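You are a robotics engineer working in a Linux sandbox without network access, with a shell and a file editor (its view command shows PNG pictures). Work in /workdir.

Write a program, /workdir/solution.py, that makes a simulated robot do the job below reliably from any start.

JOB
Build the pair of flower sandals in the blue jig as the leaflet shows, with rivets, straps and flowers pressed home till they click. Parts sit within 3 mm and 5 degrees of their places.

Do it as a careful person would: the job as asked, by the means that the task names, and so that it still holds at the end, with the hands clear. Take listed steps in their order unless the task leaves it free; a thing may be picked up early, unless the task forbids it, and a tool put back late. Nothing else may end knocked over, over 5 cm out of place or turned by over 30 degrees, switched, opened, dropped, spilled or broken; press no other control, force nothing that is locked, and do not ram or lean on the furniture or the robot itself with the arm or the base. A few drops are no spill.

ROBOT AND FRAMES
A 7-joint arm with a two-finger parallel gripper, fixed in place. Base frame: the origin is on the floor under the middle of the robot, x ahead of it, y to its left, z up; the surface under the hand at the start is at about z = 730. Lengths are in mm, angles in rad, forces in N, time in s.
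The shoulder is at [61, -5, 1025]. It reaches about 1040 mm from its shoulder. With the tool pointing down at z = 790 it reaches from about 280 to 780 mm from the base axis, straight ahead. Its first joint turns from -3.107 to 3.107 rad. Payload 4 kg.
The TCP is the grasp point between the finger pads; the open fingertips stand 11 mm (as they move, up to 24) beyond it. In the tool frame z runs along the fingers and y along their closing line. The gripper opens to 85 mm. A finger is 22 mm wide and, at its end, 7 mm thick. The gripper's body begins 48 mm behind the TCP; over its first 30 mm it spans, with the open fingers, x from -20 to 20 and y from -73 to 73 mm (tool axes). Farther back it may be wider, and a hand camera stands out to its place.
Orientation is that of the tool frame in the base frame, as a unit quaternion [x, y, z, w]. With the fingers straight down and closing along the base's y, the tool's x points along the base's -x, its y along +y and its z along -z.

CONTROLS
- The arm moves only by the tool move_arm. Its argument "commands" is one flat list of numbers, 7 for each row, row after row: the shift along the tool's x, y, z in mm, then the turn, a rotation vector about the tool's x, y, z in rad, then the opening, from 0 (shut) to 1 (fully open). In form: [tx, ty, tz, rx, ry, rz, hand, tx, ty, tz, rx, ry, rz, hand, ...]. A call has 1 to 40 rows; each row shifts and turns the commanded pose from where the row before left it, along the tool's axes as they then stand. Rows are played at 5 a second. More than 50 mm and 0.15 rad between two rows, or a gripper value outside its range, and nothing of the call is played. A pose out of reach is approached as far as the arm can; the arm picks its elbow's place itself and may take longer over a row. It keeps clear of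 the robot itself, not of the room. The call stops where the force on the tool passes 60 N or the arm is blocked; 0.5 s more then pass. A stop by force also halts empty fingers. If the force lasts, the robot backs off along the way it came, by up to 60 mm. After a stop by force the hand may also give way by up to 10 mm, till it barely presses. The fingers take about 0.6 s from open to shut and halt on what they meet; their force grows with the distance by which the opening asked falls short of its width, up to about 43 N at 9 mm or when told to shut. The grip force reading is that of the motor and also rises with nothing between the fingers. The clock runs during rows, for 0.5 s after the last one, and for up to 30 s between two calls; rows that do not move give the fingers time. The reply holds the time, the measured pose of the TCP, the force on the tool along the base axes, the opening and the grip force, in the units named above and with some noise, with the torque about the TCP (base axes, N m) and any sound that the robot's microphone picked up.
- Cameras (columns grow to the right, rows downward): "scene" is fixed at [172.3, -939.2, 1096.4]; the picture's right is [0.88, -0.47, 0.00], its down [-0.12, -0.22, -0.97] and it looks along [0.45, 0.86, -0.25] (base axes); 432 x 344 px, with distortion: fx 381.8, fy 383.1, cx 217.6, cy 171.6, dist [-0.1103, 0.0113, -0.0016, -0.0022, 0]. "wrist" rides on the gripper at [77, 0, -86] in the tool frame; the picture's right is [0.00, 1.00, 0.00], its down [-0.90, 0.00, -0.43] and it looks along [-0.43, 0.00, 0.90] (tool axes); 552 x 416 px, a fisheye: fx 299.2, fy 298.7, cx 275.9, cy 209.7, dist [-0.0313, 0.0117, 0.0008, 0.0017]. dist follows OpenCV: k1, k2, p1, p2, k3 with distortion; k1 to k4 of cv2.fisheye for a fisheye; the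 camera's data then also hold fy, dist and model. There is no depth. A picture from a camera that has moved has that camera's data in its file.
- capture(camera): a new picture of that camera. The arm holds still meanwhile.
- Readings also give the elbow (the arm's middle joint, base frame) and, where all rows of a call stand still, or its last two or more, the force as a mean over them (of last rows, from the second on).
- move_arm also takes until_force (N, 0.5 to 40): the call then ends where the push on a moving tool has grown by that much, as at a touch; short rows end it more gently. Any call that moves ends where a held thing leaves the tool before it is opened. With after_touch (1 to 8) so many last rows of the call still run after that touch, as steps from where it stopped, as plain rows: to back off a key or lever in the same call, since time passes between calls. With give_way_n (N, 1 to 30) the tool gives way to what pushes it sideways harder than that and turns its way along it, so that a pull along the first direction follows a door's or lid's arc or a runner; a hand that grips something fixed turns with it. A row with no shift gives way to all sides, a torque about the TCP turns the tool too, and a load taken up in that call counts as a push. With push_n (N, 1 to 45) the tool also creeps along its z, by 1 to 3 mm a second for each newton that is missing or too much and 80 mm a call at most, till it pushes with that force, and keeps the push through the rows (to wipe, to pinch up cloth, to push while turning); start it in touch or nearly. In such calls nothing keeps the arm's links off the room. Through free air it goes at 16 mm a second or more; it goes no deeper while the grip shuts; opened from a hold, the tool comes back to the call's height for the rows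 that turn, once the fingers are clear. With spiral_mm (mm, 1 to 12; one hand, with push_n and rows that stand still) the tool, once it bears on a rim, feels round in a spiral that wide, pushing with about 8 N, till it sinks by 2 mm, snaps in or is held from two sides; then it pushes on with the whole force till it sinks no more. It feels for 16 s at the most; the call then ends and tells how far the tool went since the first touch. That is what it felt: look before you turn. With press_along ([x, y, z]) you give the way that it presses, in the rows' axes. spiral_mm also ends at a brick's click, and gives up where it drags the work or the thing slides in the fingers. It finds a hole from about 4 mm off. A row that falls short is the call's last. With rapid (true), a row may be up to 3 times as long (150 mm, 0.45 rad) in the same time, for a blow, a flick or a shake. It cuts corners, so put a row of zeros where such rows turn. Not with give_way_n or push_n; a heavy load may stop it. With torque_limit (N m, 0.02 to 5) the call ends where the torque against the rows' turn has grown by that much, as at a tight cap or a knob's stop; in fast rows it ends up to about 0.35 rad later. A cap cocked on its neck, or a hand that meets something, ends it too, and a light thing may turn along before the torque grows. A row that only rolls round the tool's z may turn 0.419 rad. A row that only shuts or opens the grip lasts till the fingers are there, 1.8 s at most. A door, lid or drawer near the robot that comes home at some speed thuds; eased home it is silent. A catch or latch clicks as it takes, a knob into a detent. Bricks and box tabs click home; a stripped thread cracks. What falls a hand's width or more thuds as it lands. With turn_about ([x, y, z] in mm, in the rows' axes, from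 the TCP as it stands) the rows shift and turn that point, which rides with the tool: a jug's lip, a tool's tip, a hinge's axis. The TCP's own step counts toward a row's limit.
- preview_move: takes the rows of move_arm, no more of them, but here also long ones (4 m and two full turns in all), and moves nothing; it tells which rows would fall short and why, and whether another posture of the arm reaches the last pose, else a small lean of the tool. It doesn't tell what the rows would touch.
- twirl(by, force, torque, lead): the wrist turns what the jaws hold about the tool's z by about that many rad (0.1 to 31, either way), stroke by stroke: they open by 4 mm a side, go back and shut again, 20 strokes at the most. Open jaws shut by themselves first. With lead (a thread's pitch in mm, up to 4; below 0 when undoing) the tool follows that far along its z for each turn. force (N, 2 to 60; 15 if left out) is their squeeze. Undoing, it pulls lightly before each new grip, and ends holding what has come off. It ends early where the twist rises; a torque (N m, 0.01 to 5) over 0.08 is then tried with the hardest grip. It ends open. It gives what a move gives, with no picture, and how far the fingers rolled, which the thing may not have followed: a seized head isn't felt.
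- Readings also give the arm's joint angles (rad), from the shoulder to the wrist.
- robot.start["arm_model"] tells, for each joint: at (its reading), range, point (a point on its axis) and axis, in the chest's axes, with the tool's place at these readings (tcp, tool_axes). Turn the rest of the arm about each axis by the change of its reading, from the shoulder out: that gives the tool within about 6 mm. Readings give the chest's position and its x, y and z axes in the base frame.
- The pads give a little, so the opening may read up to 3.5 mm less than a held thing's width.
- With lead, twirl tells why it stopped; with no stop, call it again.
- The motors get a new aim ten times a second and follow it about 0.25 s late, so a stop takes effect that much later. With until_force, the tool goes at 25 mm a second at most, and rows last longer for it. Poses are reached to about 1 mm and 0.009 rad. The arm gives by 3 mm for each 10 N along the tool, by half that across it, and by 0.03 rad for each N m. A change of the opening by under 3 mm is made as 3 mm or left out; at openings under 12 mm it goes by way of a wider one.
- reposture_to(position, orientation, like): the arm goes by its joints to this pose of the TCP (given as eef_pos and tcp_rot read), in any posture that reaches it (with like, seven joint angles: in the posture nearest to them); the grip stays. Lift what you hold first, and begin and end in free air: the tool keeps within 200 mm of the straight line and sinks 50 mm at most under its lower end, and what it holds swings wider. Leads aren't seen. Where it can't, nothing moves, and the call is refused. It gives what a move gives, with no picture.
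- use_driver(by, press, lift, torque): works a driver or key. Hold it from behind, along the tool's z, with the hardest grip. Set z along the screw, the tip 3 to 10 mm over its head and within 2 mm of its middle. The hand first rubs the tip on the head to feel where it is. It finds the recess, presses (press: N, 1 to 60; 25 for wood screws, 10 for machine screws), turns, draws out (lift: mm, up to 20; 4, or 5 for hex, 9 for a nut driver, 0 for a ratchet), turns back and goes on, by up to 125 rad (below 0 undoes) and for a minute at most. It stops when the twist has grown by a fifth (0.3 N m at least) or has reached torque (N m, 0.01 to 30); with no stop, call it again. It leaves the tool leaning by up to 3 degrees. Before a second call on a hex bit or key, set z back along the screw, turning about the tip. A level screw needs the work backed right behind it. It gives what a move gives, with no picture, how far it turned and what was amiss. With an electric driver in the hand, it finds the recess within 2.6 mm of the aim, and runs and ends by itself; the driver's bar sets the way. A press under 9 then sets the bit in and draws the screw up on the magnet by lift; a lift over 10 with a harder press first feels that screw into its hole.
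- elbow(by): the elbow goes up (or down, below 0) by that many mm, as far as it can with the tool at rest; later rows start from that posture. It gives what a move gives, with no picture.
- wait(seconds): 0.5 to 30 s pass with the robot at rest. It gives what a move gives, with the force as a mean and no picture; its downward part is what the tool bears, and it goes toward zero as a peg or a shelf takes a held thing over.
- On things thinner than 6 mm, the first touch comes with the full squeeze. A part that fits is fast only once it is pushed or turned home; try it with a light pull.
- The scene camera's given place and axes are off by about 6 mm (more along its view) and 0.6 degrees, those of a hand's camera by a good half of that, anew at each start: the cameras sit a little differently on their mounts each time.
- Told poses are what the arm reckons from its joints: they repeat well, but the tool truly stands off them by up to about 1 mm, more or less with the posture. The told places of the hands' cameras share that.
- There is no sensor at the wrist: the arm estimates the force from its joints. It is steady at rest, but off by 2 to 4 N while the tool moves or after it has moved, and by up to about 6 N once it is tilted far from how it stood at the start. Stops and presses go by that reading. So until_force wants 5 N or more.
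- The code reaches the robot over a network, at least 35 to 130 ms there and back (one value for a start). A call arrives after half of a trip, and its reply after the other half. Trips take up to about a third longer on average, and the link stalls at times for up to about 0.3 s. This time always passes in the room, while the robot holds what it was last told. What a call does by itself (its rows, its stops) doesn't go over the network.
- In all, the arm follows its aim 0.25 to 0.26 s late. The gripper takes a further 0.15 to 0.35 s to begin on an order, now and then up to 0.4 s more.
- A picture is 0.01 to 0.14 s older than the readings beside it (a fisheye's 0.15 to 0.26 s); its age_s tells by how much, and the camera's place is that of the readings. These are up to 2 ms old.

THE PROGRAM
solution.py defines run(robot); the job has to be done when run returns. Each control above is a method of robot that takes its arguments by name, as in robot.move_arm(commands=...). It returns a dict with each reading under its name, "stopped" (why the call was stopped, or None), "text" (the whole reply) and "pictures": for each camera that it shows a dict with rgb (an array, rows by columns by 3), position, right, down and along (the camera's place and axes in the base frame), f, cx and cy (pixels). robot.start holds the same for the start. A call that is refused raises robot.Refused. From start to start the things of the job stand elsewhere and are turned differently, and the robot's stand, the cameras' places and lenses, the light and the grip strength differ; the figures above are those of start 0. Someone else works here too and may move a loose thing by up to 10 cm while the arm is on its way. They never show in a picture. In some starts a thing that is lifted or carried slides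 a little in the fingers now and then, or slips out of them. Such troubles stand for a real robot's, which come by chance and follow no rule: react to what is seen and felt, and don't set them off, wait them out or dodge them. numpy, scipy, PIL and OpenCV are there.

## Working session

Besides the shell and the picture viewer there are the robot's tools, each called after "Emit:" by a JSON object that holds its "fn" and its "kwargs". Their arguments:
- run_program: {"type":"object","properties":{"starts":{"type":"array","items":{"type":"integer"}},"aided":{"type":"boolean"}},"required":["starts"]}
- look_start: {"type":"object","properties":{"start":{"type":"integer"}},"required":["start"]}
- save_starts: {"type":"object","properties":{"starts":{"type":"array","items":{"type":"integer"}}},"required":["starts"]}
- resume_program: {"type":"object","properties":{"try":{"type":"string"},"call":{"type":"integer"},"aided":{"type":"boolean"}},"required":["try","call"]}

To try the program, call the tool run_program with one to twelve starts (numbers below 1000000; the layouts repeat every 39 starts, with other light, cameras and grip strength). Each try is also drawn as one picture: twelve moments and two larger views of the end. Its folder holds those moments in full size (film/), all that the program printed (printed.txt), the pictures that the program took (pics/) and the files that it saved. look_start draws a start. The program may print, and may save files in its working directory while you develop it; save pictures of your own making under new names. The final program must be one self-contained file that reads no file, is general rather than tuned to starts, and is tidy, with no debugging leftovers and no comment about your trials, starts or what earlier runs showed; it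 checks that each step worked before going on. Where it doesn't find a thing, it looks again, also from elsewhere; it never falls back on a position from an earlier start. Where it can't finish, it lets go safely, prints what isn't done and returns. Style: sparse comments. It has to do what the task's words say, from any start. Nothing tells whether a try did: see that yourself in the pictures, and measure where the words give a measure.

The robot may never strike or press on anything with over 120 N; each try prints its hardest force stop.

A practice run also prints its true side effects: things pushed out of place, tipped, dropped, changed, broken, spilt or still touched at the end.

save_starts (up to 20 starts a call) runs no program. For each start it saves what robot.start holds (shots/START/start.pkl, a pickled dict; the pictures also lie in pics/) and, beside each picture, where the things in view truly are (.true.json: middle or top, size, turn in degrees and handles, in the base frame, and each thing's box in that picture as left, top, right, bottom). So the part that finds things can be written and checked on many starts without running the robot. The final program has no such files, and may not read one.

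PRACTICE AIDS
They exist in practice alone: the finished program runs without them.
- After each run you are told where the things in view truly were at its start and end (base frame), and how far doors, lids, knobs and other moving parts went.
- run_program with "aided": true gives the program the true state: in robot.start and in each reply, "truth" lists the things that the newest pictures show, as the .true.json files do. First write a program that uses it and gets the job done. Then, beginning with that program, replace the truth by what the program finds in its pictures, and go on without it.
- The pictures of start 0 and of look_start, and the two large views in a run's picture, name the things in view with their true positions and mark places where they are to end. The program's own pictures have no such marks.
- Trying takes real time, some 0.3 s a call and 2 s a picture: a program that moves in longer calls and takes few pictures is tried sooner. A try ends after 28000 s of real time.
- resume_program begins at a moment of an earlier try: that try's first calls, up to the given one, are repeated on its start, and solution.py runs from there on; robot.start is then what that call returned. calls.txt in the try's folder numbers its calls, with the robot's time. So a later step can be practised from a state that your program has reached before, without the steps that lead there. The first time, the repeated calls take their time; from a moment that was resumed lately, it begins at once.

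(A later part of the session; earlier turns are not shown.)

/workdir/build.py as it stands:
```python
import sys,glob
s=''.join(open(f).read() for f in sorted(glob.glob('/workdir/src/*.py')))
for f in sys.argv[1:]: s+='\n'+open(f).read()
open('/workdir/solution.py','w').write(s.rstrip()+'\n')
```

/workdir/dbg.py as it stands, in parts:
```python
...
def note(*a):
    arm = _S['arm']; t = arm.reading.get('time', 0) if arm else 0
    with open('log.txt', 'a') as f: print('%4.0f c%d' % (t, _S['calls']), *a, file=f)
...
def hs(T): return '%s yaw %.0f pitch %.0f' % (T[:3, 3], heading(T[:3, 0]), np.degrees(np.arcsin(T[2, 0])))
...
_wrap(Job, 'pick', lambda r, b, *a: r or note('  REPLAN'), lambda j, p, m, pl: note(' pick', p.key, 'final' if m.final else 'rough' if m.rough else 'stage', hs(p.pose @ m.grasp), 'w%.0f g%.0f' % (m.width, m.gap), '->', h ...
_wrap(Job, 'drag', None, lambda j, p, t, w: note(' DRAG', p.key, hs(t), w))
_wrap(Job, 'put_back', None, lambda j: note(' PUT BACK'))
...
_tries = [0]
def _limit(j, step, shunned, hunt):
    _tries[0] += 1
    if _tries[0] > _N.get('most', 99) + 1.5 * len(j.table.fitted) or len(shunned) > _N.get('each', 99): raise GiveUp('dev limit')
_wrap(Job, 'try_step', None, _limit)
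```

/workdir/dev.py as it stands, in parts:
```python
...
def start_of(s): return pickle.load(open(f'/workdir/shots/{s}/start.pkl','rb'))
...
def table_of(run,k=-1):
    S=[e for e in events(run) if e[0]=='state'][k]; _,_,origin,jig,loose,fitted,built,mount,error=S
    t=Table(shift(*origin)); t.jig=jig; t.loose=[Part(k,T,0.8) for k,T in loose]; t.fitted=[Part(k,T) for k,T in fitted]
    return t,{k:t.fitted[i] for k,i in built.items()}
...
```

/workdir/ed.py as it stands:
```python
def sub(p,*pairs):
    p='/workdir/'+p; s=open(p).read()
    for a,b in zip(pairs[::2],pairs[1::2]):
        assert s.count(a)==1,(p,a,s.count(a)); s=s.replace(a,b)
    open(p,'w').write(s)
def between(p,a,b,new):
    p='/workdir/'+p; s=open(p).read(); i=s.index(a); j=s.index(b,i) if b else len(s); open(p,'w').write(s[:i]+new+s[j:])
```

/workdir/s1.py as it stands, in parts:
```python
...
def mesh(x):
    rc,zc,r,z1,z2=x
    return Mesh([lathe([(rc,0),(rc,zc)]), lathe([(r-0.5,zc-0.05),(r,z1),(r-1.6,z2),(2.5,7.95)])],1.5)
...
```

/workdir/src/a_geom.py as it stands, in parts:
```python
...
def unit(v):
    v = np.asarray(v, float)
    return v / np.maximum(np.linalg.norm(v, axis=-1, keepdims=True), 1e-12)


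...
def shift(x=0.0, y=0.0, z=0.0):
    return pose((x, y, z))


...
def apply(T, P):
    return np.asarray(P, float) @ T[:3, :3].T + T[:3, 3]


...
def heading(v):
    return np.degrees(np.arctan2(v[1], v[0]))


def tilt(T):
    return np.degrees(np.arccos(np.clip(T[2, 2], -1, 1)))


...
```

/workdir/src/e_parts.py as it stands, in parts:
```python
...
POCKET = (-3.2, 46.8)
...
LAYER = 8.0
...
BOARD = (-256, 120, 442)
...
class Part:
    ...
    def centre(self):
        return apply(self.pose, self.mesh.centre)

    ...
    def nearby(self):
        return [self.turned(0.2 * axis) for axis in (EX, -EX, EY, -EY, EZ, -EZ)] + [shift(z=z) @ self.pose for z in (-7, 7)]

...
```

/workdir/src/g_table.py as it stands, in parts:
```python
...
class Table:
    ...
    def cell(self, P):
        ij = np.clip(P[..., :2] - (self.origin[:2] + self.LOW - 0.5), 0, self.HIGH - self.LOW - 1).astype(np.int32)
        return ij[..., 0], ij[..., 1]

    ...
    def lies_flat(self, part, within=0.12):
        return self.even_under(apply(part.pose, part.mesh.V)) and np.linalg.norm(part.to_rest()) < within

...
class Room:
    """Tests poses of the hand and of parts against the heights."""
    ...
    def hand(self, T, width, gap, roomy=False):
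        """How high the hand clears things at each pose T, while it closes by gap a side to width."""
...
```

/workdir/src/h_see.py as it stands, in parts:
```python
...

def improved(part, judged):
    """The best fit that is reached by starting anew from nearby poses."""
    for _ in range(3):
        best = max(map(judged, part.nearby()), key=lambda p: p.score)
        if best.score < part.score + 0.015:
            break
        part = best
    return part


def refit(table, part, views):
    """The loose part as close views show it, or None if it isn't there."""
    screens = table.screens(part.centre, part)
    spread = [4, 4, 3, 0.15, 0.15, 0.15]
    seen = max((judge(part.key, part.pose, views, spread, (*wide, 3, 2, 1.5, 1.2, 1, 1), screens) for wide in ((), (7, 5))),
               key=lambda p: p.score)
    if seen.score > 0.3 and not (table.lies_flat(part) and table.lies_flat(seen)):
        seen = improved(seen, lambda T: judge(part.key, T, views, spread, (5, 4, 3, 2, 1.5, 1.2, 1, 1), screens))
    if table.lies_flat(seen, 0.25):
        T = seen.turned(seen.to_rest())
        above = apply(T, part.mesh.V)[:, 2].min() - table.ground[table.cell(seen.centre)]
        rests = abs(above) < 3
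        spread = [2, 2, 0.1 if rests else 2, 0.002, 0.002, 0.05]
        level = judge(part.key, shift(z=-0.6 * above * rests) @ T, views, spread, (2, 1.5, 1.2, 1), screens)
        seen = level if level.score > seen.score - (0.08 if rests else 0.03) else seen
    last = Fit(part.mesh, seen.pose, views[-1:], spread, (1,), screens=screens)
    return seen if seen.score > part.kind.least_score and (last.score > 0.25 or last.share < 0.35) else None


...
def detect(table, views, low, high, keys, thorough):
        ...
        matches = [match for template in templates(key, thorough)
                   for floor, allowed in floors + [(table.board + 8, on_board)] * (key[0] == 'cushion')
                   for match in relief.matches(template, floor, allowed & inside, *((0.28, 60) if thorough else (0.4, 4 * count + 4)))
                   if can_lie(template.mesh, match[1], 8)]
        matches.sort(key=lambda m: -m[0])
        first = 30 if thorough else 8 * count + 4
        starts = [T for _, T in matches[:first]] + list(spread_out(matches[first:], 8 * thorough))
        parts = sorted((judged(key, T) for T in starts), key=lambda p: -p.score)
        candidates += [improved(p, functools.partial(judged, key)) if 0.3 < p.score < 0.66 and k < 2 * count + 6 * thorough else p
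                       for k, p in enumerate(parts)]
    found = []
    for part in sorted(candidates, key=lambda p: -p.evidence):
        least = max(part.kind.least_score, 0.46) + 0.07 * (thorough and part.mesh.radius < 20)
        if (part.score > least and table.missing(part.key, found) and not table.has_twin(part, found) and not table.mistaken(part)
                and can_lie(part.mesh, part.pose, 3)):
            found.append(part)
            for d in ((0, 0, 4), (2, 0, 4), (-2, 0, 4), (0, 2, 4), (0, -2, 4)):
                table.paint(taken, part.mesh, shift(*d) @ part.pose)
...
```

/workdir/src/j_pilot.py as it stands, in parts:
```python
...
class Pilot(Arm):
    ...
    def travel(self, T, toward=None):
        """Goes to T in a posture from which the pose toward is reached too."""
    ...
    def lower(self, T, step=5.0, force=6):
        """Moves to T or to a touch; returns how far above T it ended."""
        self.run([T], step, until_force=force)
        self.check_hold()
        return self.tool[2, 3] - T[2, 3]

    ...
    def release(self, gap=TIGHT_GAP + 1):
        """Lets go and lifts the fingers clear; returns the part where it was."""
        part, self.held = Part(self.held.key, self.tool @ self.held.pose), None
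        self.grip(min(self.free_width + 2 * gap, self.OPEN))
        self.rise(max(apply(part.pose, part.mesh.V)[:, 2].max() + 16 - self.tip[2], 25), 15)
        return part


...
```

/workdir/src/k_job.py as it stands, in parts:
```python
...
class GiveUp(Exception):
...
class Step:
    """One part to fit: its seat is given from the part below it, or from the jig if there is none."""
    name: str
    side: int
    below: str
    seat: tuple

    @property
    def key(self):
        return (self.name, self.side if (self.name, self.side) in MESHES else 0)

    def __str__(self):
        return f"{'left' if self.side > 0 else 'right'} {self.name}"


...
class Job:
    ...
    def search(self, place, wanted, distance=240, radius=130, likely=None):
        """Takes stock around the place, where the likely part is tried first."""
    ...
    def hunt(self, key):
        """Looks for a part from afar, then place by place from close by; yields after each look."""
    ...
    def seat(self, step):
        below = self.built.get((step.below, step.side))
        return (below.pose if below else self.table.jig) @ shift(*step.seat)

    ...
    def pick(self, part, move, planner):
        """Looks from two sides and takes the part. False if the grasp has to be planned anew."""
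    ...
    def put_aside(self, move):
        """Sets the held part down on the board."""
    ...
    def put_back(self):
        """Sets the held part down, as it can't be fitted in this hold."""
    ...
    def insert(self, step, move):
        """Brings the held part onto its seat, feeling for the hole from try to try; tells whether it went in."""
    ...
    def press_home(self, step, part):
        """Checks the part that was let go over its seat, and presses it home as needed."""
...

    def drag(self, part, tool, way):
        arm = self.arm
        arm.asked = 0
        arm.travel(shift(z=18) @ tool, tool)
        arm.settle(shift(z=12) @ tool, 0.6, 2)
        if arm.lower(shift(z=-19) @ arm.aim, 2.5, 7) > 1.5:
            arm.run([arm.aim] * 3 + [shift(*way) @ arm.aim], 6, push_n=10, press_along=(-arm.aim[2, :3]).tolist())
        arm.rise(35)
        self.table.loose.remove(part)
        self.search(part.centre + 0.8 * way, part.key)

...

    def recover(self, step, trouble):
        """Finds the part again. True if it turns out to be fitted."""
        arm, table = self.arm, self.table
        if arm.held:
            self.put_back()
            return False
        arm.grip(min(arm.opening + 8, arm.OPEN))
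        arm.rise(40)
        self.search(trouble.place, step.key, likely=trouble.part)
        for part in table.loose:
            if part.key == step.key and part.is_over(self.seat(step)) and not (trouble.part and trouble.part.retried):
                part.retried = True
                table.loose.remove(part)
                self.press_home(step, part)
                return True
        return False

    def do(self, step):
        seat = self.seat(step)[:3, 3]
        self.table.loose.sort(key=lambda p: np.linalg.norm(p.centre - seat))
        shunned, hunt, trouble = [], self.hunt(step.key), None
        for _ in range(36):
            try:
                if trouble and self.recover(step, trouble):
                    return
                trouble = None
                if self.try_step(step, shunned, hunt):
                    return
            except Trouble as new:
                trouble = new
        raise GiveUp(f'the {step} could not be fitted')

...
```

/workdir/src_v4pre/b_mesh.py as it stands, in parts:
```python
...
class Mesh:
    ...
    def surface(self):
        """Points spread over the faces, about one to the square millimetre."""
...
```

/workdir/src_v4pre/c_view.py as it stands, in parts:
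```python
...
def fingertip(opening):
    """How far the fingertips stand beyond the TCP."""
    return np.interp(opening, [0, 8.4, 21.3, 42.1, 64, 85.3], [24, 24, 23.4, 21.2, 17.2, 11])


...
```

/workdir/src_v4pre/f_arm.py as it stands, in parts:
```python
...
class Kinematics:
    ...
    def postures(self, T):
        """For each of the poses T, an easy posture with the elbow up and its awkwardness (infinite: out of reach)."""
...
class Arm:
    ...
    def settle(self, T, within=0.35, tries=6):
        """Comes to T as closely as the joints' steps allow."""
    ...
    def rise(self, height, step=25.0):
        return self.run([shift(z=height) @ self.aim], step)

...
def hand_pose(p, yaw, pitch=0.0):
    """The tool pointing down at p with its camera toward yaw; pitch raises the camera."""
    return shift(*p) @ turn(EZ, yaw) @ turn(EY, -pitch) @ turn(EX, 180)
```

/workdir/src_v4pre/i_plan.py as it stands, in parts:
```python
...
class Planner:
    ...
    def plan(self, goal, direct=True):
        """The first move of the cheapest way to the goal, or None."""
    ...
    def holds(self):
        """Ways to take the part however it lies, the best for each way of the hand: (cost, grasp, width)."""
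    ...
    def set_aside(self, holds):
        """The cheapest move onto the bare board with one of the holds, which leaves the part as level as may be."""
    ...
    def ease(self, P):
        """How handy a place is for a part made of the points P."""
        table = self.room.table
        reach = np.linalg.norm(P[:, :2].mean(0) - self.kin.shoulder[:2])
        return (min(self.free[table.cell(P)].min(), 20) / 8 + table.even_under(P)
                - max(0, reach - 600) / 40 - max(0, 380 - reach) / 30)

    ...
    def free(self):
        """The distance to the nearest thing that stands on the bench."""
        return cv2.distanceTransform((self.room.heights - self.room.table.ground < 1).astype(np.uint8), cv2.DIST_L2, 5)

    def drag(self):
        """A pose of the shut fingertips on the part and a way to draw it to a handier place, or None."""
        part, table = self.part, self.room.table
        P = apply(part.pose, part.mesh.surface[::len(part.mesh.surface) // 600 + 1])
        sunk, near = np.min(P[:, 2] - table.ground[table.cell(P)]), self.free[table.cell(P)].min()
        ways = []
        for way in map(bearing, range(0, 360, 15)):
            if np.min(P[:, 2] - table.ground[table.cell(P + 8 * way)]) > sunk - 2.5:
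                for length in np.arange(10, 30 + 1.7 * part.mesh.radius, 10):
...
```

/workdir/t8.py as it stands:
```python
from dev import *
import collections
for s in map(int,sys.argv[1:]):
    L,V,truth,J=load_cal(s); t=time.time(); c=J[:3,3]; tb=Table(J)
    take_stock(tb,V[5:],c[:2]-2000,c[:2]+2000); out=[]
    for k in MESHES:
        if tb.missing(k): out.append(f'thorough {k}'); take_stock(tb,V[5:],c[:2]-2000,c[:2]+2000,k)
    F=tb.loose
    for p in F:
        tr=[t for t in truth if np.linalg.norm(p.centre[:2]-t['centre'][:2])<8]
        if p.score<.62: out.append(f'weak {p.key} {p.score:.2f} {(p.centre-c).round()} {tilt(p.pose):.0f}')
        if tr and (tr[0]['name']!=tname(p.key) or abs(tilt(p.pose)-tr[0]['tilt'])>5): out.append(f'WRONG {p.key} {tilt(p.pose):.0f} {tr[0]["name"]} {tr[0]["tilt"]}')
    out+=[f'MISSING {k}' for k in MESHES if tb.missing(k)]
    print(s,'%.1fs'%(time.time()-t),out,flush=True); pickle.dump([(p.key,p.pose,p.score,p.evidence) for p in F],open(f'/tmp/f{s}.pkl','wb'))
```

```bash
cd /workdir && python3 - <<'EOF'
from ed import *
between('src/i_plan.py','    def drag(self):',None,'''    def ways(self):
        """The shifts that bring the part to a handier place, the best first."""
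        part, table = self.part, self.room.table
        P = apply(part.pose, part.mesh.surface[::len(part.mesh.surface) // 600 + 1])
        sunk, near = np.min(P[:, 2] - table.ground[table.cell(P)]), self.free[table.cell(P)].min()
        ways = []
        for way in map(bearing, range(0, 360, 15)):
            if np.min(P[:, 2] - table.ground[table.cell(P + 8 * way)]) > sunk - 2.5:
                for length in np.arange(10, 30 + 1.7 * part.mesh.radius, 10):
                    there = P + length * way
                    if self.free[table.cell(there)].min() < min(near, 5) or there[:, 0].mean() < table.origin[0] + BOARD[0] + 30:
                        break
                    ways.append((self.ease(there) - self.ease(P) - length / 150, length * way))
        return [way for gain, way in sorted(ways, key=lambda w: -w[0])[:40] if gain > 0.2]

    @functools.cached_property
    def touches(self):
        """Poses of the shut fingertips on top of the part, and their costs."""
        part = self.part
        top = apply(part.pose, part.mesh.V)
        top = top[top[:, 2] > top[:, 2].max() - 1]
        points = (apply(part.pose, [(x, 0, LAYER) for x in (-54, -20, 0, 20, 56)]) if part.key[1]
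                  else [top.mean(0), (top.mean(0) + top[top[:, 0].argmin()]) / 2])
        return [(hand_pose(p, yaw, pitch) @ shift(x, 0, -fingertip(0)),
                 (pitch / 30) ** 2 + abs(x) / 10 + np.linalg.norm((p - part.centre)[:2]) / (60 if part.key[1] else 1))
                for p in points for yaw in range(0, 360, 10) for pitch in (-30, -15, -6, 0, 6, 15, 25, 35, 45, 55, 62)
                for x in ((-8, 0, 8) if abs(pitch) < 10 else [11 * np.sign(pitch)])]

    def hooks(self, way, opening):
        """Poses of the fingertips low behind the part, and their costs."""
        table, found = self.room.table, []
        room, start = Room(table), np.r_[self.part.centre[:2], table.board + 2.8]
        for yaw, pitch in itertools.product((0, 15, -15, 30, -30), (0, 12, 24, 34, 44, 54)):
            over = hand_pose(start, heading(-way) + yaw, pitch) @ shift(11, 0, -fingertip(opening))
            tools = np.array([shift(*-d * unit(way)) @ over for d in range(0, 120, 2)])
            clear = ndimage.minimum_filter1d(room.hand(tools, opening, 0), 5) > 1.5
            if clear.any():
                found.append((tools[clear.argmax()], (pitch / 30) ** 2 + (yaw / 20) ** 2))
        return found

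    def pull(self, hooked):
        """A pose of the fingertips behind or on the part, their opening and a way to draw it, or None."""
        opening = 0.45 * self.part.mesh.radius * hooked
        for way in self.ways():
            starts = self.hooks(way, opening) if hooked else self.touches
            if not starts:
                continue
            tools, cost = map(np.array, zip(*starts))
            cost += self.kin.postures(shift(z=15) @ tools)[1] + self.kin.postures(shift(*way) @ tools)[1]
            for share in np.linspace(0, 1, 9):
                index = np.flatnonzero(np.isfinite(cost))
                cost[index[self.room.hand(shift(*share * way) @ tools[index], opening, 0) < 1.5]] = np.inf
            if np.isfinite(cost.min()):
                return tools[cost.argmin()], opening, way
        return None


''')
between('src/k_job.py','    def drag(','    def recover(','''    def drag(self, part, tool, opening, way):
        """Draws the part along, by open fingertips behind it or by shut ones on top of it."""
        arm = self.arm
        arm.asked = opening
        arm.travel(shift(z=18) @ tool, tool)
        arm.settle(shift(z=12) @ tool, 0.6, 2)
        if opening:
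            if arm.lower(shift(z=-12) @ arm.aim, 2.5, 7) < 3:
                arm.run([shift(*way) @ arm.aim], 5, until_force=10)
        elif arm.lower(shift(z=-19) @ arm.aim, 2.5, 7) > 1.5:
            arm.run([arm.aim] * 3 + [shift(*way) @ arm.aim], 6, push_n=10, press_along=(-arm.aim[2, :3]).tolist())
        arm.rise(35)
        self.table.loose.remove(part)
        self.search(part.centre + 0.7 * way, part.key)

    def try_step(self, step, hunt):
        """One try at a step, or one move toward it. True once the part is fitted."""
        arm, table = self.arm, self.table
        while not (parts := [p for p in table.loose if p.key == step.key]):
            if not next(hunt, False):
                raise GiveUp(f'no {step.name} was found')
        for part in parts:
            planner = Planner(arm.kin, table, part, step.shunned)
            move = planner.plan(self.seat(step))
            if move:
                break
        else:
            part = parts[0]
            if not part.inspected:
                self.search(part.centre, step.key, 200, 90, part)
                return False
            planner, pull, sole = Planner(arm.kin, table, part, step.shunned), None, bool(part.key[1])
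            move = planner.set_aside(planner.holds())
            if apply(part.pose, part.mesh.V)[:, 2].min() < table.board + 6:
                hooked = (step.pulls + (sole and tilt(part.pose) < 3)) % 2
                pull = planner.pull(hooked) or planner.pull(not hooked)
            if pull and (move is None or (sole + len(step.shunned) + step.pulls // 3) % 2):
                step.pulls += 1
                self.drag(part, *pull)
                return False
            if move is None:
                raise GiveUp(f'the {step.name} is out of reach')
        step.shunned.append(move.grasp)
        if not self.pick(part, move, planner):
            return False
        if not move.final:
            self.put_aside(move)
            step.shunned.pop()
            return False
        arm.snaps = 0
        if not self.insert(step, move):
            self.put_back()
            return False
        self.press_home(step, arm.release())
        return True

''')
sub('src/k_job.py','''    seat: tuple

''','''    seat: tuple
    shunned: list = dataclasses.field(default_factory=list)     # grasps that came to nothing
    pulls: int = 0

''','shunned, hunt, trouble = [], self.hunt(step.key), None','hunt, trouble = self.hunt(step.key), None','self.try_step(step, shunned, hunt)','self.try_step(step, hunt)')
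sub('dbg.py','def _limit(j, step, shunned, hunt):','def _limit(j, step, hunt):','len(shunned) >','len(step.shunned) >',"lambda j, p, t, w: note(' DRAG', p.key, hs(t), w))","lambda j, p, t, o, w: note(' DRAG', p.key, hs(t), w, 'open %.0f' % o))")
EOF
cat > t28.py <<'EOF'
from dev import *
for run in ('017_start0','017_start4','017_start7','025_start10','030_start20','030_start28','026_start53','017_start14'):
    t,built=table_of(run,0); s=int(run[9:])%39
    kin=Kinematics(start_of(s if s<20 else 0))
    for part in t.loose:
        if part.name=='footbed':
            P=Planner(kin,t,part)
            if P.plan(t.jig@shift(POCKET[0],part.key[1]*POCKET[1],16)) is None:
                for h in (1,0):
                    t0=time.time(); d=P.pull(h); print(run,part.centre.round(),'t%.0f'%tilt(part.pose),h,d and (hs(d[0]),d[2]),'%.1fs'%(time.time()-t0))
EOF
python3 t28.py
```

```text
017_start0 [ 747. -456.  741.] t6 1 ('[ 784.2  -465.69  766.56] yaw -15 pitch 34', array([-125.57,   33.65,    0.  ])) 0.2s
017_start0 [ 747. -456.  741.] t6 0 ('[ 745.97 -459.33  771.02] yaw -50 pitch 25', array([-125.57,   33.65,    0.  ])) 0.4s
017_start0 [762. 460. 736.] t3 1 ('[797.86 496.12 766.56] yaw 45 pitch 34', array([-91.92, -91.92,   0.  ])) 0.2s
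017_start0 [762. 460. 736.] t3 0 ('[782.94 454.06 767.03] yaw 60 pitch 35', array([-91.92, -91.92,   0.  ])) 0.3s
017_start4 [651. 604. 742.] t7 1 ('[662.5  646.65 765.58] yaw 75 pitch 44', array([-20.71, -77.27,   0.  ])) 0.2s
017_start4 [651. 604. 742.] t7 0 ('[648.58 605.09 772.1 ] yaw -110 pitch -30', array([-20.71, -77.27,   0.  ])) 0.3s
017_start7 [648. 675. 740.] t5 1 ('[666.88 708.58 763.59] yaw 60 pitch 54', array([ -60.  , -103.92,    0.  ])) 0.2s
017_start7 [648. 675. 740.] t5 0 ('[652.19 656.69 771.77] yaw 60 pitch 35', array([ -60.  , -103.92,    0.  ])) 0.3s
025_start10 [448. 614. 739.] t10 1 ('[497.29 642.37 766.77] yaw 30 pitch 24', array([-51.96, -30.  ,   0.  ])) 0.2s
025_start10 [448. 614. 739.] t10 0 ('[442.22 615.19 766.82] yaw 10 pitch 6', array([-51.96, -30.  ,   0.  ])) 0.7s
030_start20 [722. 511. 744.] t3 1 ('[751.72 528.06 766.96] yaw 30 pitch 34', array([-60.62, -35.  ,   0.  ])) 0.2s
030_start20 [722. 511. 744.] t3 0 ('[723.13 507.52 774.05] yaw 30 pitch 25', array([-60.62, -35.  ,   0.  ])) 0.4s
030_start28 [799. 574. 743.] t1 1 None 4.6s
030_start28 [799. 574. 743.] t1 0 ('[792.63 565.77 772.05] yaw 30 pitch 45', array([-135.23,  -36.23,    0.  ])) 0.3s
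026_start53 [ 675. -450.  736.] t5 1 ('[ 688.24 -473.45  766.58] yaw -60 pitch 24', array([-55.  ,  95.26,   0.  ])) 0.2s
026_start53 [ 675. -450.  736.] t5 0 ('[ 682.47 -449.43  766.51] yaw 0 pitch 15', array([-55.  ,  95.26,   0.  ])) 0.4s
```

```bash
cd /workdir && python3 - <<'EOF'
from ed import *
sub('src/k_job.py','''            if apply(part.pose, part.mesh.V)[:, 2].min() < table.board + 6:
                hooked = (step.pulls + (sole and tilt(part.pose) < 3)) % 2
''','''            height = apply(part.pose, part.mesh.V)[:, 2].min() - table.board
            if height < 6:
                hooked = (step.pulls + (sole and height > -3)) % 2
''')
EOF
echo "_N.update(most=22, each=7)" > lim.py; python3 build.py dbg.py lim.py && python3 -m pyflakes solution.py 2>/dev/null | head; python3 -c "import solution"; python3 t8.py 3 12 & python3 t8.py 0 2; wait
```

```text
3 15.5s []
0 17.1s ["WRONG ('rivet', 0) 10 sole rivet 0", "WRONG ('rivet', 0) 24 sole rivet 0"]
12 14.3s []
2 16.0s ["WRONG ('flower', 0) 53 flower button 59"]
```

```bash
cd /workdir && python3 - <<'EOF'
from ed import *
between('src/h_see.py','def improved(','def refit(','''def improved(table, part, judged):
    """The best fit that is reached by starting anew from nearby poses; lying flat is given up only for a clear gain."""
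    best = part
    for _ in range(3):
        new = max(map(judged, best.nearby()), key=lambda p: p.score)
        if new.score < best.score + 0.015:
            break
        best = new
    return best if best.score > part.score + 0.1 * table.lies_flat(part) else part


''')
sub('src/h_see.py','improved(seen, lambda','improved(table, seen, lambda','improved(p, functools.partial(judged, key)) if 0.3 < p.score < 0.66 and k < 2 * count + 6 * thorough else p\n                       for k, p','improved(table, p, functools.partial(judged, key))\n                       if 0.3 < p.score < 0.66 and k < 2 * count + 6 * thorough else p for k, p')
EOF
python3 build.py dbg.py lim.py; python3 t8.py 0 & python3 t8.py 9; wait
```

```text
9 15.2s ["WRONG ('flower', 0) 5 flower button 0"]
0 16.1s ["weak ('rivet', 0) 0.55 [-185. -129.  -11.] 1"]
```

Emit:
{"fn": "run_program", "kwargs": {"starts": [20,22,23,26,56,57,67,39,43,46]}}

```text
start 20: the program ran to its end; ended at 1020 s after 791 calls; force stops 0; side effects: none; picture: runs/031_start20/film.png
truly, at the start (base frame, mm): left outsole middle [735.0, 275.0, 755.0], turned -90.0 degrees; left midsole middle [735.0, 375.0, 743.0], turned -90.0 degrees; left footbed middle [721.0, 511.0, 743.0], turned 33.0 degrees; heel cushion middle [520.0, 160.0, 749.0], turned -90.0 degrees; right outsole middle [735.0, -65.0, 755.0], turned -90.0 degrees; right midsole middle [735.0, -165.0, 743.0], turned -90.0 degrees; right footbed middle [616.0, -330.0, 743.0], turned 75.0 degrees; heel cushion middle [520.0, 50.0, 749.0], turned -90.0 degrees; sole rivet middle [613.0, 235.0, 743.0], turned -52.0 degrees; sole rivet middle [547.0, 3.0, 743.0], turned 66.0 degrees; toe strap middle [536.0, 276.0, 748.0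], turned -139.0 degrees; flower button middle [471.0, 324.0, 745.0], turned 145.0 degrees; instep strap middle [595.0, 352.0, 747.0], turned -30.0 degrees; heel strap middle [528.0, 393.0, 747.0], turned -43.0 degrees; sole rivet middle [574.0, 188.0, 743.0], turned -125.0 degrees; sole rivet middle [591.0, 72.0, 743.0], turned -144.0 degrees
truly, at the end (base frame, mm): left outsole middle [721.0, 152.0, 769.0], turned -91.0 degrees; left midsole middle [721.0, 152.0, 765.0], turned -91.0 degrees; left footbed middle [722.0, 152.0, 773.0], turned -91.0 degrees; heel cushion middle [681.0, 153.0, 779.0], turned -91.0 degrees; right outsole middle [721.0, 59.0, 769.0], turned -90.0 degrees; right midsole middle [722.0, 59.0, 765.0], turned -90.0 degrees; right footbed middle [722.0, 59.0, 773.0], turned -90.0 degrees; heel cushion middle [681.0, 59.0, 779.0], turned -1.0 degrees; sole rivet middle [681.0, 153.0, 785.0], turned -54.0 degrees; toe strap middle [750.0, 151.0, 788.0], turned -90.0 degrees; flower button middle [750.0, 151.0, 809.0], turned 149.0 degrees; instep strap middle [716.0, 155.0, 792.0], turned -91.0 degrees; heel strap middle [675.0, 153.0, 789.0], turned -90.0 degrees; sole rivet middle [681.0, 59.0, 785.0], turned 153.0 degrees; toe strap middle [749.0, 60.0, 788.0], turned 90.0 degrees; flower button middle [749.0, 60.0, 809.0], turned -30.0 degrees
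fitted 20 t 1020 wall 1819 ['part is not where it was']

start 22: the program ran to its end; ended at 1021 s after 785 calls; force stops 0; side effects: none; picture: runs/031_start22/film.png
truly, at the start (base frame, mm): left outsole middle [607.0, 185.0, 755.0], turned -105.0 degrees; left midsole middle [585.0, 275.0, 743.0], turned -90.0 degrees; left footbed middle [462.0, 431.0, 743.0], turned -58.0 degrees; heel cushion middle [370.0, 60.0, 749.0], turned -90.0 degrees; right outsole middle [585.0, -165.0, 755.0], turned -90.0 degrees; right midsole middle [608.0, -265.0, 743.0], turned 114.0 degrees; right footbed middle [610.0, -445.0, 742.0], turned -34.0 degrees; heel cushion middle [370.0, -50.0, 749.0], turned -90.0 degrees; sole rivet middle [430.0, 35.0, 743.0], turned -90.0 degrees; sole rivet middle [433.0, -41.0, 743.0], turned -141.0 degrees; toe strap middle [427.0, 168.0, 748.0], turned -89.0 degrees; flower button middle [307.0, 122.0, 738.0], turned -162.0 degrees; instep strap middle [419.0, 232.0, 747.0], turned 175.0 degrees; heel strap middle [587.0, 427.0, 747.0], turned -7.0 degrees; sole rivet middle [476.0, -187.0, 743.0], turned -136.0 degrees; sole rivet middle [493.0, -129.0, 743.0], turned -167.0 degrees
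truly, at the end (base frame, mm): left outsole middle [571.0, 52.0, 769.0], turned -89.0 degrees; left midsole middle [571.0, 52.0, 765.0], turned -89.0 degrees; left footbed middle [571.0, 52.0, 773.0], turned -89.0 degrees; heel cushion middle [530.0, 52.0, 779.0], turned -1.0 degrees; right outsole middle [571.0, -42.0, 769.0], turned -91.0 degrees; right midsole middle [572.0, -42.0, 765.0], turned -91.0 degrees; right footbed middle [572.0, -42.0, 773.0], turned -91.0 degrees; heel cushion middle [531.0, -41.0, 779.0], turned 26.0 degrees; sole rivet middle [530.0, 52.0, 785.0], turned -151.0 degrees; toe strap middle [598.0, 51.0, 788.0], turned -89.0 degrees; flower button middle [599.0, -41.0, 809.0], turned 149.0 degrees; instep strap middle [564.0, 54.0, 792.0], turned -89.0 degrees; heel strap middle [523.0, 52.0, 789.0], turned -89.0 degrees; sole rivet middle [531.0, -41.0, 785.0], turned -20.0 degrees; toe strap middle [599.0, -41.0, 788.0], turned -91.0 degrees; flower button middle [598.0, 51.0, 809.0], turned 90.0 degrees
fitted 20 t 1021 wall 1651 ['part is not where it was']

start 23: the program ran to its end; ended at 1013 s after 767 calls; force stops 0; side effects: none; picture: runs/031_start23/film.png
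truly, at the start (base frame, mm): left outsole middle [635.0, 225.0, 755.0], turned -90.0 degrees; left midsole middle [635.0, 325.0, 743.0], turned -90.0 degrees; left footbed middle [639.0, 473.0, 743.0], turned -54.0 degrees; heel cushion middle [420.0, 110.0, 749.0], turned -90.0 degrees; right outsole middle [635.0, -115.0, 755.0], turned -90.0 degrees; right midsole middle [635.0, -215.0, 743.0], turned -90.0 degrees; right footbed middle [647.0, -396.0, 742.0], turned -44.0 degrees; heel cushion middle [420.0, 0.0, 749.0], turned -90.0 degrees; sole rivet middle [443.0, 216.0, 743.0], turned -88.0 degrees; sole rivet middle [730.0, 22.0, 743.0], turned -99.0 degrees; toe strap middle [478.0, -12.0, 748.0], turned -57.0 degrees; flower button middle [537.0, 317.0, 745.0], turned 44.0 degrees; instep strap middle [454.0, 319.0, 747.0], turned 146.0 degrees; heel strap middle [511.0, 398.0, 747.0], turned -60.0 degrees; sole rivet middle [445.0, 44.0, 743.0], turned 168.0 degrees; sole rivet middle [427.0, 171.0, 743.0], turned -139.0 degrees
truly, at the end (base frame, mm): left outsole middle [621.0, 101.0, 769.0], turned -90.0 degrees; left midsole middle [622.0, 101.0, 765.0], turned -89.0 degrees; left footbed middle [622.0, 102.0, 773.0], turned -89.0 degrees; heel cushion middle [581.0, 102.0, 779.0], turned -150.0 degrees; right outsole middle [621.0, 9.0, 769.0], turned -90.0 degrees; right midsole middle [621.0, 9.0, 765.0], turned -90.0 degrees; right footbed middle [622.0, 9.0, 773.0], turned -89.0 degrees; heel cushion middle [581.0, 8.0, 779.0], turned 152.0 degrees; sole rivet middle [581.0, 8.0, 785.0], turned 79.0 degrees; toe strap middle [649.0, 101.0, 788.0], turned -89.0 degrees; flower button middle [649.0, 101.0, 809.0], turned -102.0 degrees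; instep strap middle [615.0, 104.0, 792.0], turned -90.0 degrees; heel strap middle [574.0, 101.0, 789.0], turned -89.0 degrees; sole rivet middle [581.0, 101.0, 785.0], turned 167.0 degrees; toe strap middle [649.0, 10.0, 788.0], turned 91.0 degrees; flower button middle [649.0, 10.0, 809.0], turned 151.0 degrees
fitted 20 t 1013 wall 1773 ['part left fingers', 'part left fingers', 'part left fingers', 'part is not where it was']

start 26: the program ran to its end; ended at 1530 s after 1041 calls; force stops 0; side effects: none; picture: runs/031_start26/film.png
truly, at the start (base frame, mm): left outsole middle [585.0, 175.0, 755.0], turned -90.0 degrees; left midsole middle [585.0, 275.0, 743.0], turned -90.0 degrees; left footbed middle [593.0, 454.0, 742.0], turned 180.0 degrees; heel cushion middle [370.0, 60.0, 749.0], turned -90.0 degrees; right outsole middle [585.0, -165.0, 755.0], turned -90.0 degrees; right midsole middle [585.0, -265.0, 743.0], turned -90.0 degrees; right footbed middle [564.0, -400.0, 743.0], turned -68.0 degrees; heel cushion middle [370.0, -50.0, 749.0], turned -90.0 degrees; sole rivet middle [478.0, -179.0, 743.0], turned -163.0 degrees; sole rivet middle [425.0, 71.0, 743.0], turned 142.0 degrees; toe strap middle [469.0, 142.0, 748.0], turned -150.0 degrees; flower button middle [371.0, 256.0, 745.0], turned 20.0 degrees; instep strap middle [304.0, 197.0, 742.0], turned 113.0 degrees; heel strap middle [681.0, 459.0, 744.0], turned 118.0 degrees; sole rivet middle [409.0, -182.0, 743.0], turned -134.0 degrees; sole rivet middle [414.0, -139.0, 743.0], turned -140.0 degrees
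truly, at the end (base frame, mm): left outsole middle [571.0, 52.0, 769.0], turned -91.0 degrees; left midsole middle [572.0, 52.0, 765.0], turned -90.0 degrees; left footbed middle [572.0, 52.0, 773.0], turned -90.0 degrees; heel cushion middle [531.0, 53.0, 779.0], turned -117.0 degrees; right outsole middle [571.0, -41.0, 769.0], turned -90.0 degrees; right midsole middle [571.0, -41.0, 765.0], turned -91.0 degrees; right footbed middle [572.0, -41.0, 773.0], turned -91.0 degrees; heel cushion middle [531.0, -41.0, 779.0], turned -60.0 degrees; sole rivet middle [531.0, -41.0, 785.0], turned -165.0 degrees; sole rivet middle [531.0, 53.0, 785.0], turned 111.0 degrees; toe strap middle [600.0, 51.0, 788.0], turned 90.0 degrees; flower button middle [600.0, 51.0, 809.0], turned -150.0 degrees; instep strap middle [565.0, -44.0, 792.0], turned -91.0 degrees; heel strap middle [525.0, -41.0, 789.0], turned -92.0 degrees; toe strap middle [599.0, -41.0, 788.0], turned -91.0 degrees; flower button middle [599.0, -41.0, 809.0], turned 148.0 degrees
fitted 20 t 1530 wall 2347 ['part is not where it was']

start 56: the program ran to its end; ended at 974 s after 777 calls; force stops 0; side effects: none; picture: runs/031_start56/film.png
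truly, at the start (base frame, mm): left outsole middle [685.0, 325.0, 755.0], turned -90.0 degrees; left midsole middle [719.0, 418.0, 743.0], turned 96.0 degrees; left footbed middle [698.0, 542.0, 743.0], turned -6.0 degrees; heel cushion middle [470.0, 210.0, 749.0], turned -90.0 degrees; right outsole middle [661.0, -40.0, 755.0], turned -179.0 degrees; right midsole middle [483.0, -121.0, 743.0], turned -80.0 degrees; right footbed middle [718.0, -263.0, 743.0], turned 35.0 degrees; heel cushion middle [470.0, 100.0, 749.0], turned -90.0 degrees; sole rivet middle [565.0, 275.0, 743.0], turned -73.0 degrees; sole rivet middle [512.0, 270.0, 743.0], turned 59.0 degrees; toe strap middle [518.0, 358.0, 748.0], turned 93.0 degrees; flower button middle [444.0, 294.0, 745.0], turned -146.0 degrees; instep strap middle [459.0, 407.0, 747.0], turned -144.0 degrees; heel strap middle [500.0, 503.0, 747.0], turned -6.0 degrees; sole rivet middle [481.0, 149.0, 743.0], turned 70.0 degrees; toe strap middle [496.0, 37.0, 748.0], turned -90.0 degrees
truly, at the end (base frame, mm): left outsole middle [671.0, 201.0, 769.0], turned -90.0 degrees; left midsole middle [671.0, 201.0, 765.0], turned -90.0 degrees; left footbed middle [671.0, 201.0, 773.0], turned -90.0 degrees; heel cushion middle [631.0, 201.0, 779.0], turned 179.0 degrees; right outsole middle [672.0, 107.0, 769.0], turned -90.0 degrees; right midsole middle [672.0, 107.0, 765.0], turned -90.0 degrees; right footbed middle [672.0, 107.0, 773.0], turned -90.0 degrees; heel cushion middle [631.0, 107.0, 779.0], turned -119.0 degrees; sole rivet middle [630.0, 202.0, 785.0], turned -74.0 degrees; toe strap middle [699.0, 199.0, 788.0], turned -91.0 degrees; flower button middle [699.0, 199.0, 809.0], turned -150.0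 degrees; instep strap middle [665.0, 203.0, 792.0], turned -90.0 degrees; heel strap middle [624.0, 201.0, 789.0], turned -91.0 degrees; sole rivet middle [631.0, 107.0, 785.0], turned 10.0 degrees; toe strap middle [700.0, 109.0, 788.0], turned -90.0 degrees; flower button middle [700.0, 109.0, 809.0], turned 30.0 degrees
fitted 20 t 974 wall 1747 []

start 57: the program ran to its end; ended at 1104 s after 887 calls; force stops 0; side effects: none; picture: runs/031_start57/film.png
truly, at the start (base frame, mm): left outsole middle [735.0, 225.0, 755.0], turned -90.0 degrees; left midsole middle [735.0, 325.0, 743.0], turned -90.0 degrees; left footbed middle [716.0, 442.0, 743.0], turned -33.0 degrees; heel cushion middle [520.0, 110.0, 749.0], turned -90.0 degrees; right outsole middle [735.0, -115.0, 755.0], turned -90.0 degrees; right midsole middle [735.0, -215.0, 743.0], turned -90.0 degrees; right footbed middle [570.0, -393.0, 742.0], turned 89.0 degrees; heel cushion middle [520.0, 0.0, 749.0], turned -90.0 degrees; sole rivet middle [557.0, 49.0, 743.0], turned -142.0 degrees; sole rivet middle [643.0, 253.0, 743.0], turned -153.0 degrees; toe strap middle [542.0, 179.0, 748.0], turned 5.0 degrees; flower button middle [537.0, 311.0, 745.0], turned -115.0 degrees; instep strap middle [605.0, 325.0, 762.0], turned -90.0 degrees; heel strap middle [538.0, 358.0, 747.0], turned -9.0 degrees; sole rivet middle [832.0, -97.0, 743.0], turned -16.0 degrees; sole rivet middle [599.0, 207.0, 743.0], turned 34.0 degrees
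truly, at the end (base frame, mm): left outsole middle [721.0, 102.0, 769.0], turned -90.0 degrees; left midsole middle [722.0, 102.0, 765.0], turned -90.0 degrees; left footbed middle [722.0, 102.0, 773.0], turned -90.0 degrees; heel cushion middle [681.0, 103.0, 779.0], turned -162.0 degrees; right outsole middle [721.0, 9.0, 769.0], turned -90.0 degrees; right midsole middle [722.0, 8.0, 765.0], turned -90.0 degrees; right footbed middle [722.0, 9.0, 773.0], turned -90.0 degrees; heel cushion middle [681.0, 9.0, 779.0], turned -118.0 degrees; sole rivet middle [681.0, 8.0, 785.0], turned -141.0 degrees; toe strap middle [750.0, 101.0, 788.0], turned -90.0 degrees; flower button middle [750.0, 101.0, 809.0], turned 90.0 degrees; instep strap middle [716.0, 7.0, 792.0], turned 90.0 degrees; heel strap middle [675.0, 103.0, 789.0], turned -90.0 degrees; sole rivet middle [681.0, 103.0, 785.0], turned 37.0 degrees; toe strap middle [750.0, 10.0, 788.0], turned 90.0 degrees; flower button middle [750.0, 10.0, 809.0], turned -150.0 degrees
fitted 20 t 1104 wall 1939 ['part is not where it was', 'fingers did not close on part']

start 67: the program ran to its end; ended at 1236 s after 906 calls; force stops 0; side effects: none; picture: runs/031_start67/film.png
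truly, at the start (base frame, mm): left outsole middle [735.0, 325.0, 755.0], turned -90.0 degrees; left midsole middle [735.0, 425.0, 743.0], turned -90.0 degrees; left footbed middle [799.0, 572.0, 743.0], turned 26.0 degrees; heel cushion middle [520.0, 210.0, 749.0], turned -90.0 degrees; right outsole middle [735.0, -15.0, 755.0], turned -90.0 degrees; right midsole middle [761.0, -120.0, 743.0], turned 86.0 degrees; right footbed middle [765.0, -278.0, 743.0], turned -65.0 degrees; heel cushion middle [520.0, 100.0, 749.0], turned -90.0 degrees; sole rivet middle [569.0, -48.0, 743.0], turned -98.0 degrees; sole rivet middle [584.0, 114.0, 743.0], turned 92.0 degrees; toe strap middle [593.0, 296.0, 748.0], turned 25.0 degrees; flower button middle [575.0, 391.0, 745.0], turned 117.0 degrees; instep strap middle [469.0, 267.0, 747.0], turned -57.0 degrees; heel strap middle [503.0, 441.0, 747.0], turned 75.0 degrees; sole rivet middle [539.0, 42.0, 743.0], turned 130.0 degrees; sole rivet middle [589.0, -12.0, 743.0], turned -105.0 degrees
truly, at the end (base frame, mm): left outsole middle [722.0, 202.0, 769.0], turned -90.0 degrees; left midsole middle [721.0, 202.0, 765.0], turned -90.0 degrees; left footbed middle [722.0, 202.0, 773.0], turned -90.0 degrees; heel cushion middle [682.0, 202.0, 779.0], turned 121.0 degrees; right outsole middle [721.0, 108.0, 769.0], turned -90.0 degrees; right midsole middle [722.0, 108.0, 765.0], turned -91.0 degrees; right footbed middle [722.0, 108.0, 773.0], turned -91.0 degrees; heel cushion middle [681.0, 109.0, 779.0], turned -151.0 degrees; sole rivet middle [681.0, 202.0, 785.0], turned 33.0 degrees; toe strap middle [749.0, 110.0, 788.0], turned -90.0 degrees; flower button middle [750.0, 201.0, 809.0], turned -29.0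 degrees; instep strap middle [715.0, 106.0, 792.0], turned -90.0 degrees; heel strap middle [675.0, 202.0, 789.0], turned -89.0 degrees; sole rivet middle [681.0, 109.0, 785.0], turned -76.0 degrees; toe strap middle [750.0, 201.0, 788.0], turned 90.0 degrees; flower button middle [749.0, 110.0, 809.0], turned 148.0 degrees
fitted 20 t 1236 wall 2123 ['arm did not get there', 'part left fingers', 'part is not where it was']

start 39: the program ran to its end; ended at 1049 s after 790 calls; force stops 0; side effects: none; picture: runs/031_start39/film.png
truly, at the start (base frame, mm): left outsole middle [735.0, 175.0, 755.0], turned -90.0 degrees; left midsole middle [735.0, 275.0, 743.0], turned -90.0 degrees; left footbed middle [762.0, 462.0, 741.0], turned 85.0 degrees; heel cushion middle [520.0, 60.0, 749.0], turned -90.0 degrees; right outsole middle [735.0, -165.0, 755.0], turned -90.0 degrees; right midsole middle [735.0, -265.0, 743.0], turned -90.0 degrees; right footbed middle [749.0, -455.0, 741.0], turned -17.0 degrees; heel cushion middle [520.0, -50.0, 749.0], turned -90.0 degrees; sole rivet middle [579.0, -90.0, 743.0], turned 145.0 degrees; sole rivet middle [575.0, -53.0, 743.0], turned -44.0 degrees; toe strap middle [577.0, 41.0, 748.0], turned -43.0 degrees; flower button middle [473.0, 133.0, 745.0], turned 155.0 degrees; instep strap middle [519.0, 0.0, 747.0], turned -146.0 degrees; heel strap middle [540.0, 344.0, 747.0], turned 154.0 degrees; sole rivet middle [540.0, 121.0, 743.0], turned 92.0 degrees; sole rivet middle [535.0, -124.0, 743.0], turned -11.0 degrees
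truly, at the end (base frame, mm): left outsole middle [721.0, 51.0, 769.0], turned -90.0 degrees; left midsole middle [722.0, 51.0, 765.0], turned -90.0 degrees; left footbed middle [722.0, 52.0, 773.0], turned -90.0 degrees; heel cushion middle [681.0, 52.0, 779.0], turned -91.0 degrees; right outsole middle [721.0, -42.0, 769.0], turned -91.0 degrees; right midsole middle [721.0, -42.0, 765.0], turned -91.0 degrees; right footbed middle [722.0, -42.0, 773.0], turned -91.0 degrees; heel cushion middle [681.0, -41.0, 779.0], turned -3.0 degrees; sole rivet middle [681.0, -41.0, 785.0], turned -65.0 degrees; sole rivet middle [681.0, 52.0, 785.0], turned -77.0 degrees; toe strap middle [750.0, 50.0, 788.0], turned -90.0 degrees; flower button middle [750.0, 50.0, 809.0], turned 150.0 degrees; instep strap middle [716.0, 54.0, 792.0], turned -90.0 degrees; heel strap middle [675.0, 52.0, 789.0], turned -90.0 degrees; toe strap middle [749.0, -41.0, 788.0], turned -91.0 degrees; flower button middle [749.0, -41.0, 809.0], turned -151.0 degrees
fitted 20 t 1049 wall 1826 ['part is not where it was']

start 43: the program ran to its end; ended at 1034 s after 798 calls; force stops 0; side effects: none; picture: runs/031_start43/film.png
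truly, at the start (base frame, mm): left outsole middle [685.0, 325.0, 755.0], turned -90.0 degrees; left midsole middle [706.0, 409.0, 743.0], turned -89.0 degrees; left footbed middle [650.0, 604.0, 742.0], turned -150.0 degrees; heel cushion middle [470.0, 210.0, 749.0], turned -90.0 degrees; right outsole middle [685.0, -15.0, 755.0], turned -90.0 degrees; right midsole middle [685.0, -115.0, 743.0], turned -90.0 degrees; right footbed middle [591.0, -295.0, 742.0], turned 14.0 degrees; heel cushion middle [470.0, 100.0, 749.0], turned -90.0 degrees; sole rivet middle [516.0, 183.0, 743.0], turned 56.0 degrees; sole rivet middle [517.0, 299.0, 743.0], turned 106.0 degrees; toe strap middle [575.0, 354.0, 748.0], turned 35.0 degrees; flower button middle [434.0, 258.0, 745.0], turned -177.0 degrees; instep strap middle [439.0, 359.0, 747.0], turned 161.0 degrees; heel strap middle [557.0, 503.0, 747.0], turned 104.0 degrees; sole rivet middle [487.0, 28.0, 743.0], turned 3.0 degrees; sole rivet middle [484.0, -35.0, 743.0], turned -105.0 degrees
truly, at the end (base frame, mm): left outsole middle [671.0, 202.0, 769.0], turned -91.0 degrees; left midsole middle [672.0, 202.0, 765.0], turned -90.0 degrees; left footbed middle [672.0, 202.0, 773.0], turned -90.0 degrees; heel cushion middle [631.0, 203.0, 779.0], turned -92.0 degrees; right outsole middle [671.0, 109.0, 769.0], turned -90.0 degrees; right midsole middle [672.0, 109.0, 765.0], turned -90.0 degrees; right footbed middle [672.0, 109.0, 773.0], turned -90.0 degrees; heel cushion middle [631.0, 109.0, 779.0], turned -154.0 degrees; sole rivet middle [631.0, 203.0, 785.0], turned -33.0 degrees; toe strap middle [699.0, 201.0, 788.0], turned -90.0 degrees; flower button middle [699.0, 201.0, 809.0], turned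 30.0 degrees; instep strap middle [665.0, 205.0, 792.0], turned -91.0 degrees; heel strap middle [625.0, 203.0, 789.0], turned -91.0 degrees; sole rivet middle [631.0, 109.0, 785.0], turned 4.0 degrees; toe strap middle [699.0, 111.0, 788.0], turned -90.0 degrees; flower button middle [699.0, 111.0, 809.0], turned 91.0 degrees
fitted 20 t 1034 wall 1868 ['part is not where it was']

start 46: the program ran to its end; ended at 1000 s after 791 calls; force stops 0; side effects: none; picture: runs/031_start46/film.png
truly, at the start (base frame, mm): left outsole middle [685.0, 375.0, 755.0], turned -90.0 degrees; left midsole middle [685.0, 475.0, 743.0], turned -90.0 degrees; left footbed middle [647.0, 676.0, 740.0], turned -156.0 degrees; heel cushion middle [470.0, 260.0, 749.0], turned -90.0 degrees; right outsole middle [685.0, 35.0, 755.0], turned -90.0 degrees; right midsole middle [685.0, -65.0, 743.0], turned -90.0 degrees; right footbed middle [634.0, -251.0, 742.0], turned 173.0 degrees; heel cushion middle [470.0, 150.0, 749.0], turned -90.0 degrees; sole rivet middle [488.0, 21.0, 743.0], turned 154.0 degrees; sole rivet middle [546.0, 91.0, 743.0], turned 129.0 degrees; toe strap middle [499.0, 301.0, 748.0], turned -9.0 degrees; flower button middle [423.0, 188.0, 745.0], turned 72.0 degrees; instep strap middle [441.0, 444.0, 747.0], turned -68.0 degrees; heel strap middle [498.0, 506.0, 747.0], turned 174.0 degrees; sole rivet middle [508.0, 163.0, 743.0], turned -64.0 degrees; sole rivet middle [550.0, 198.0, 743.0], turned -81.0 degrees
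truly, at the end (base frame, mm): left outsole middle [672.0, 252.0, 769.0], turned -91.0 degrees; left midsole middle [672.0, 252.0, 765.0], turned -91.0 degrees; left footbed middle [672.0, 253.0, 773.0], turned -91.0 degrees; heel cushion middle [632.0, 253.0, 779.0], turned -30.0 degrees; right outsole middle [671.0, 158.0, 769.0], turned -91.0 degrees; right midsole middle [672.0, 158.0, 765.0], turned -91.0 degrees; right footbed middle [672.0, 158.0, 773.0], turned -91.0 degrees; heel cushion middle [631.0, 159.0, 779.0], turned 117.0 degrees; sole rivet middle [631.0, 159.0, 785.0], turned 159.0 degrees; toe strap middle [700.0, 251.0, 788.0], turned -91.0 degrees; flower button middle [700.0, 251.0, 809.0], turned -91.0 degrees; instep strap middle [666.0, 255.0, 792.0], turned -91.0 degrees; heel strap middle [625.0, 254.0, 789.0], turned -91.0 degrees; sole rivet middle [631.0, 253.0, 785.0], turned -142.0 degrees; toe strap middle [699.0, 159.0, 788.0], turned -91.0 degrees; flower button middle [699.0, 159.0, 809.0], turned -31.0 degrees
fitted 20 t 1000 wall 1764 ['part is not where it was']
```

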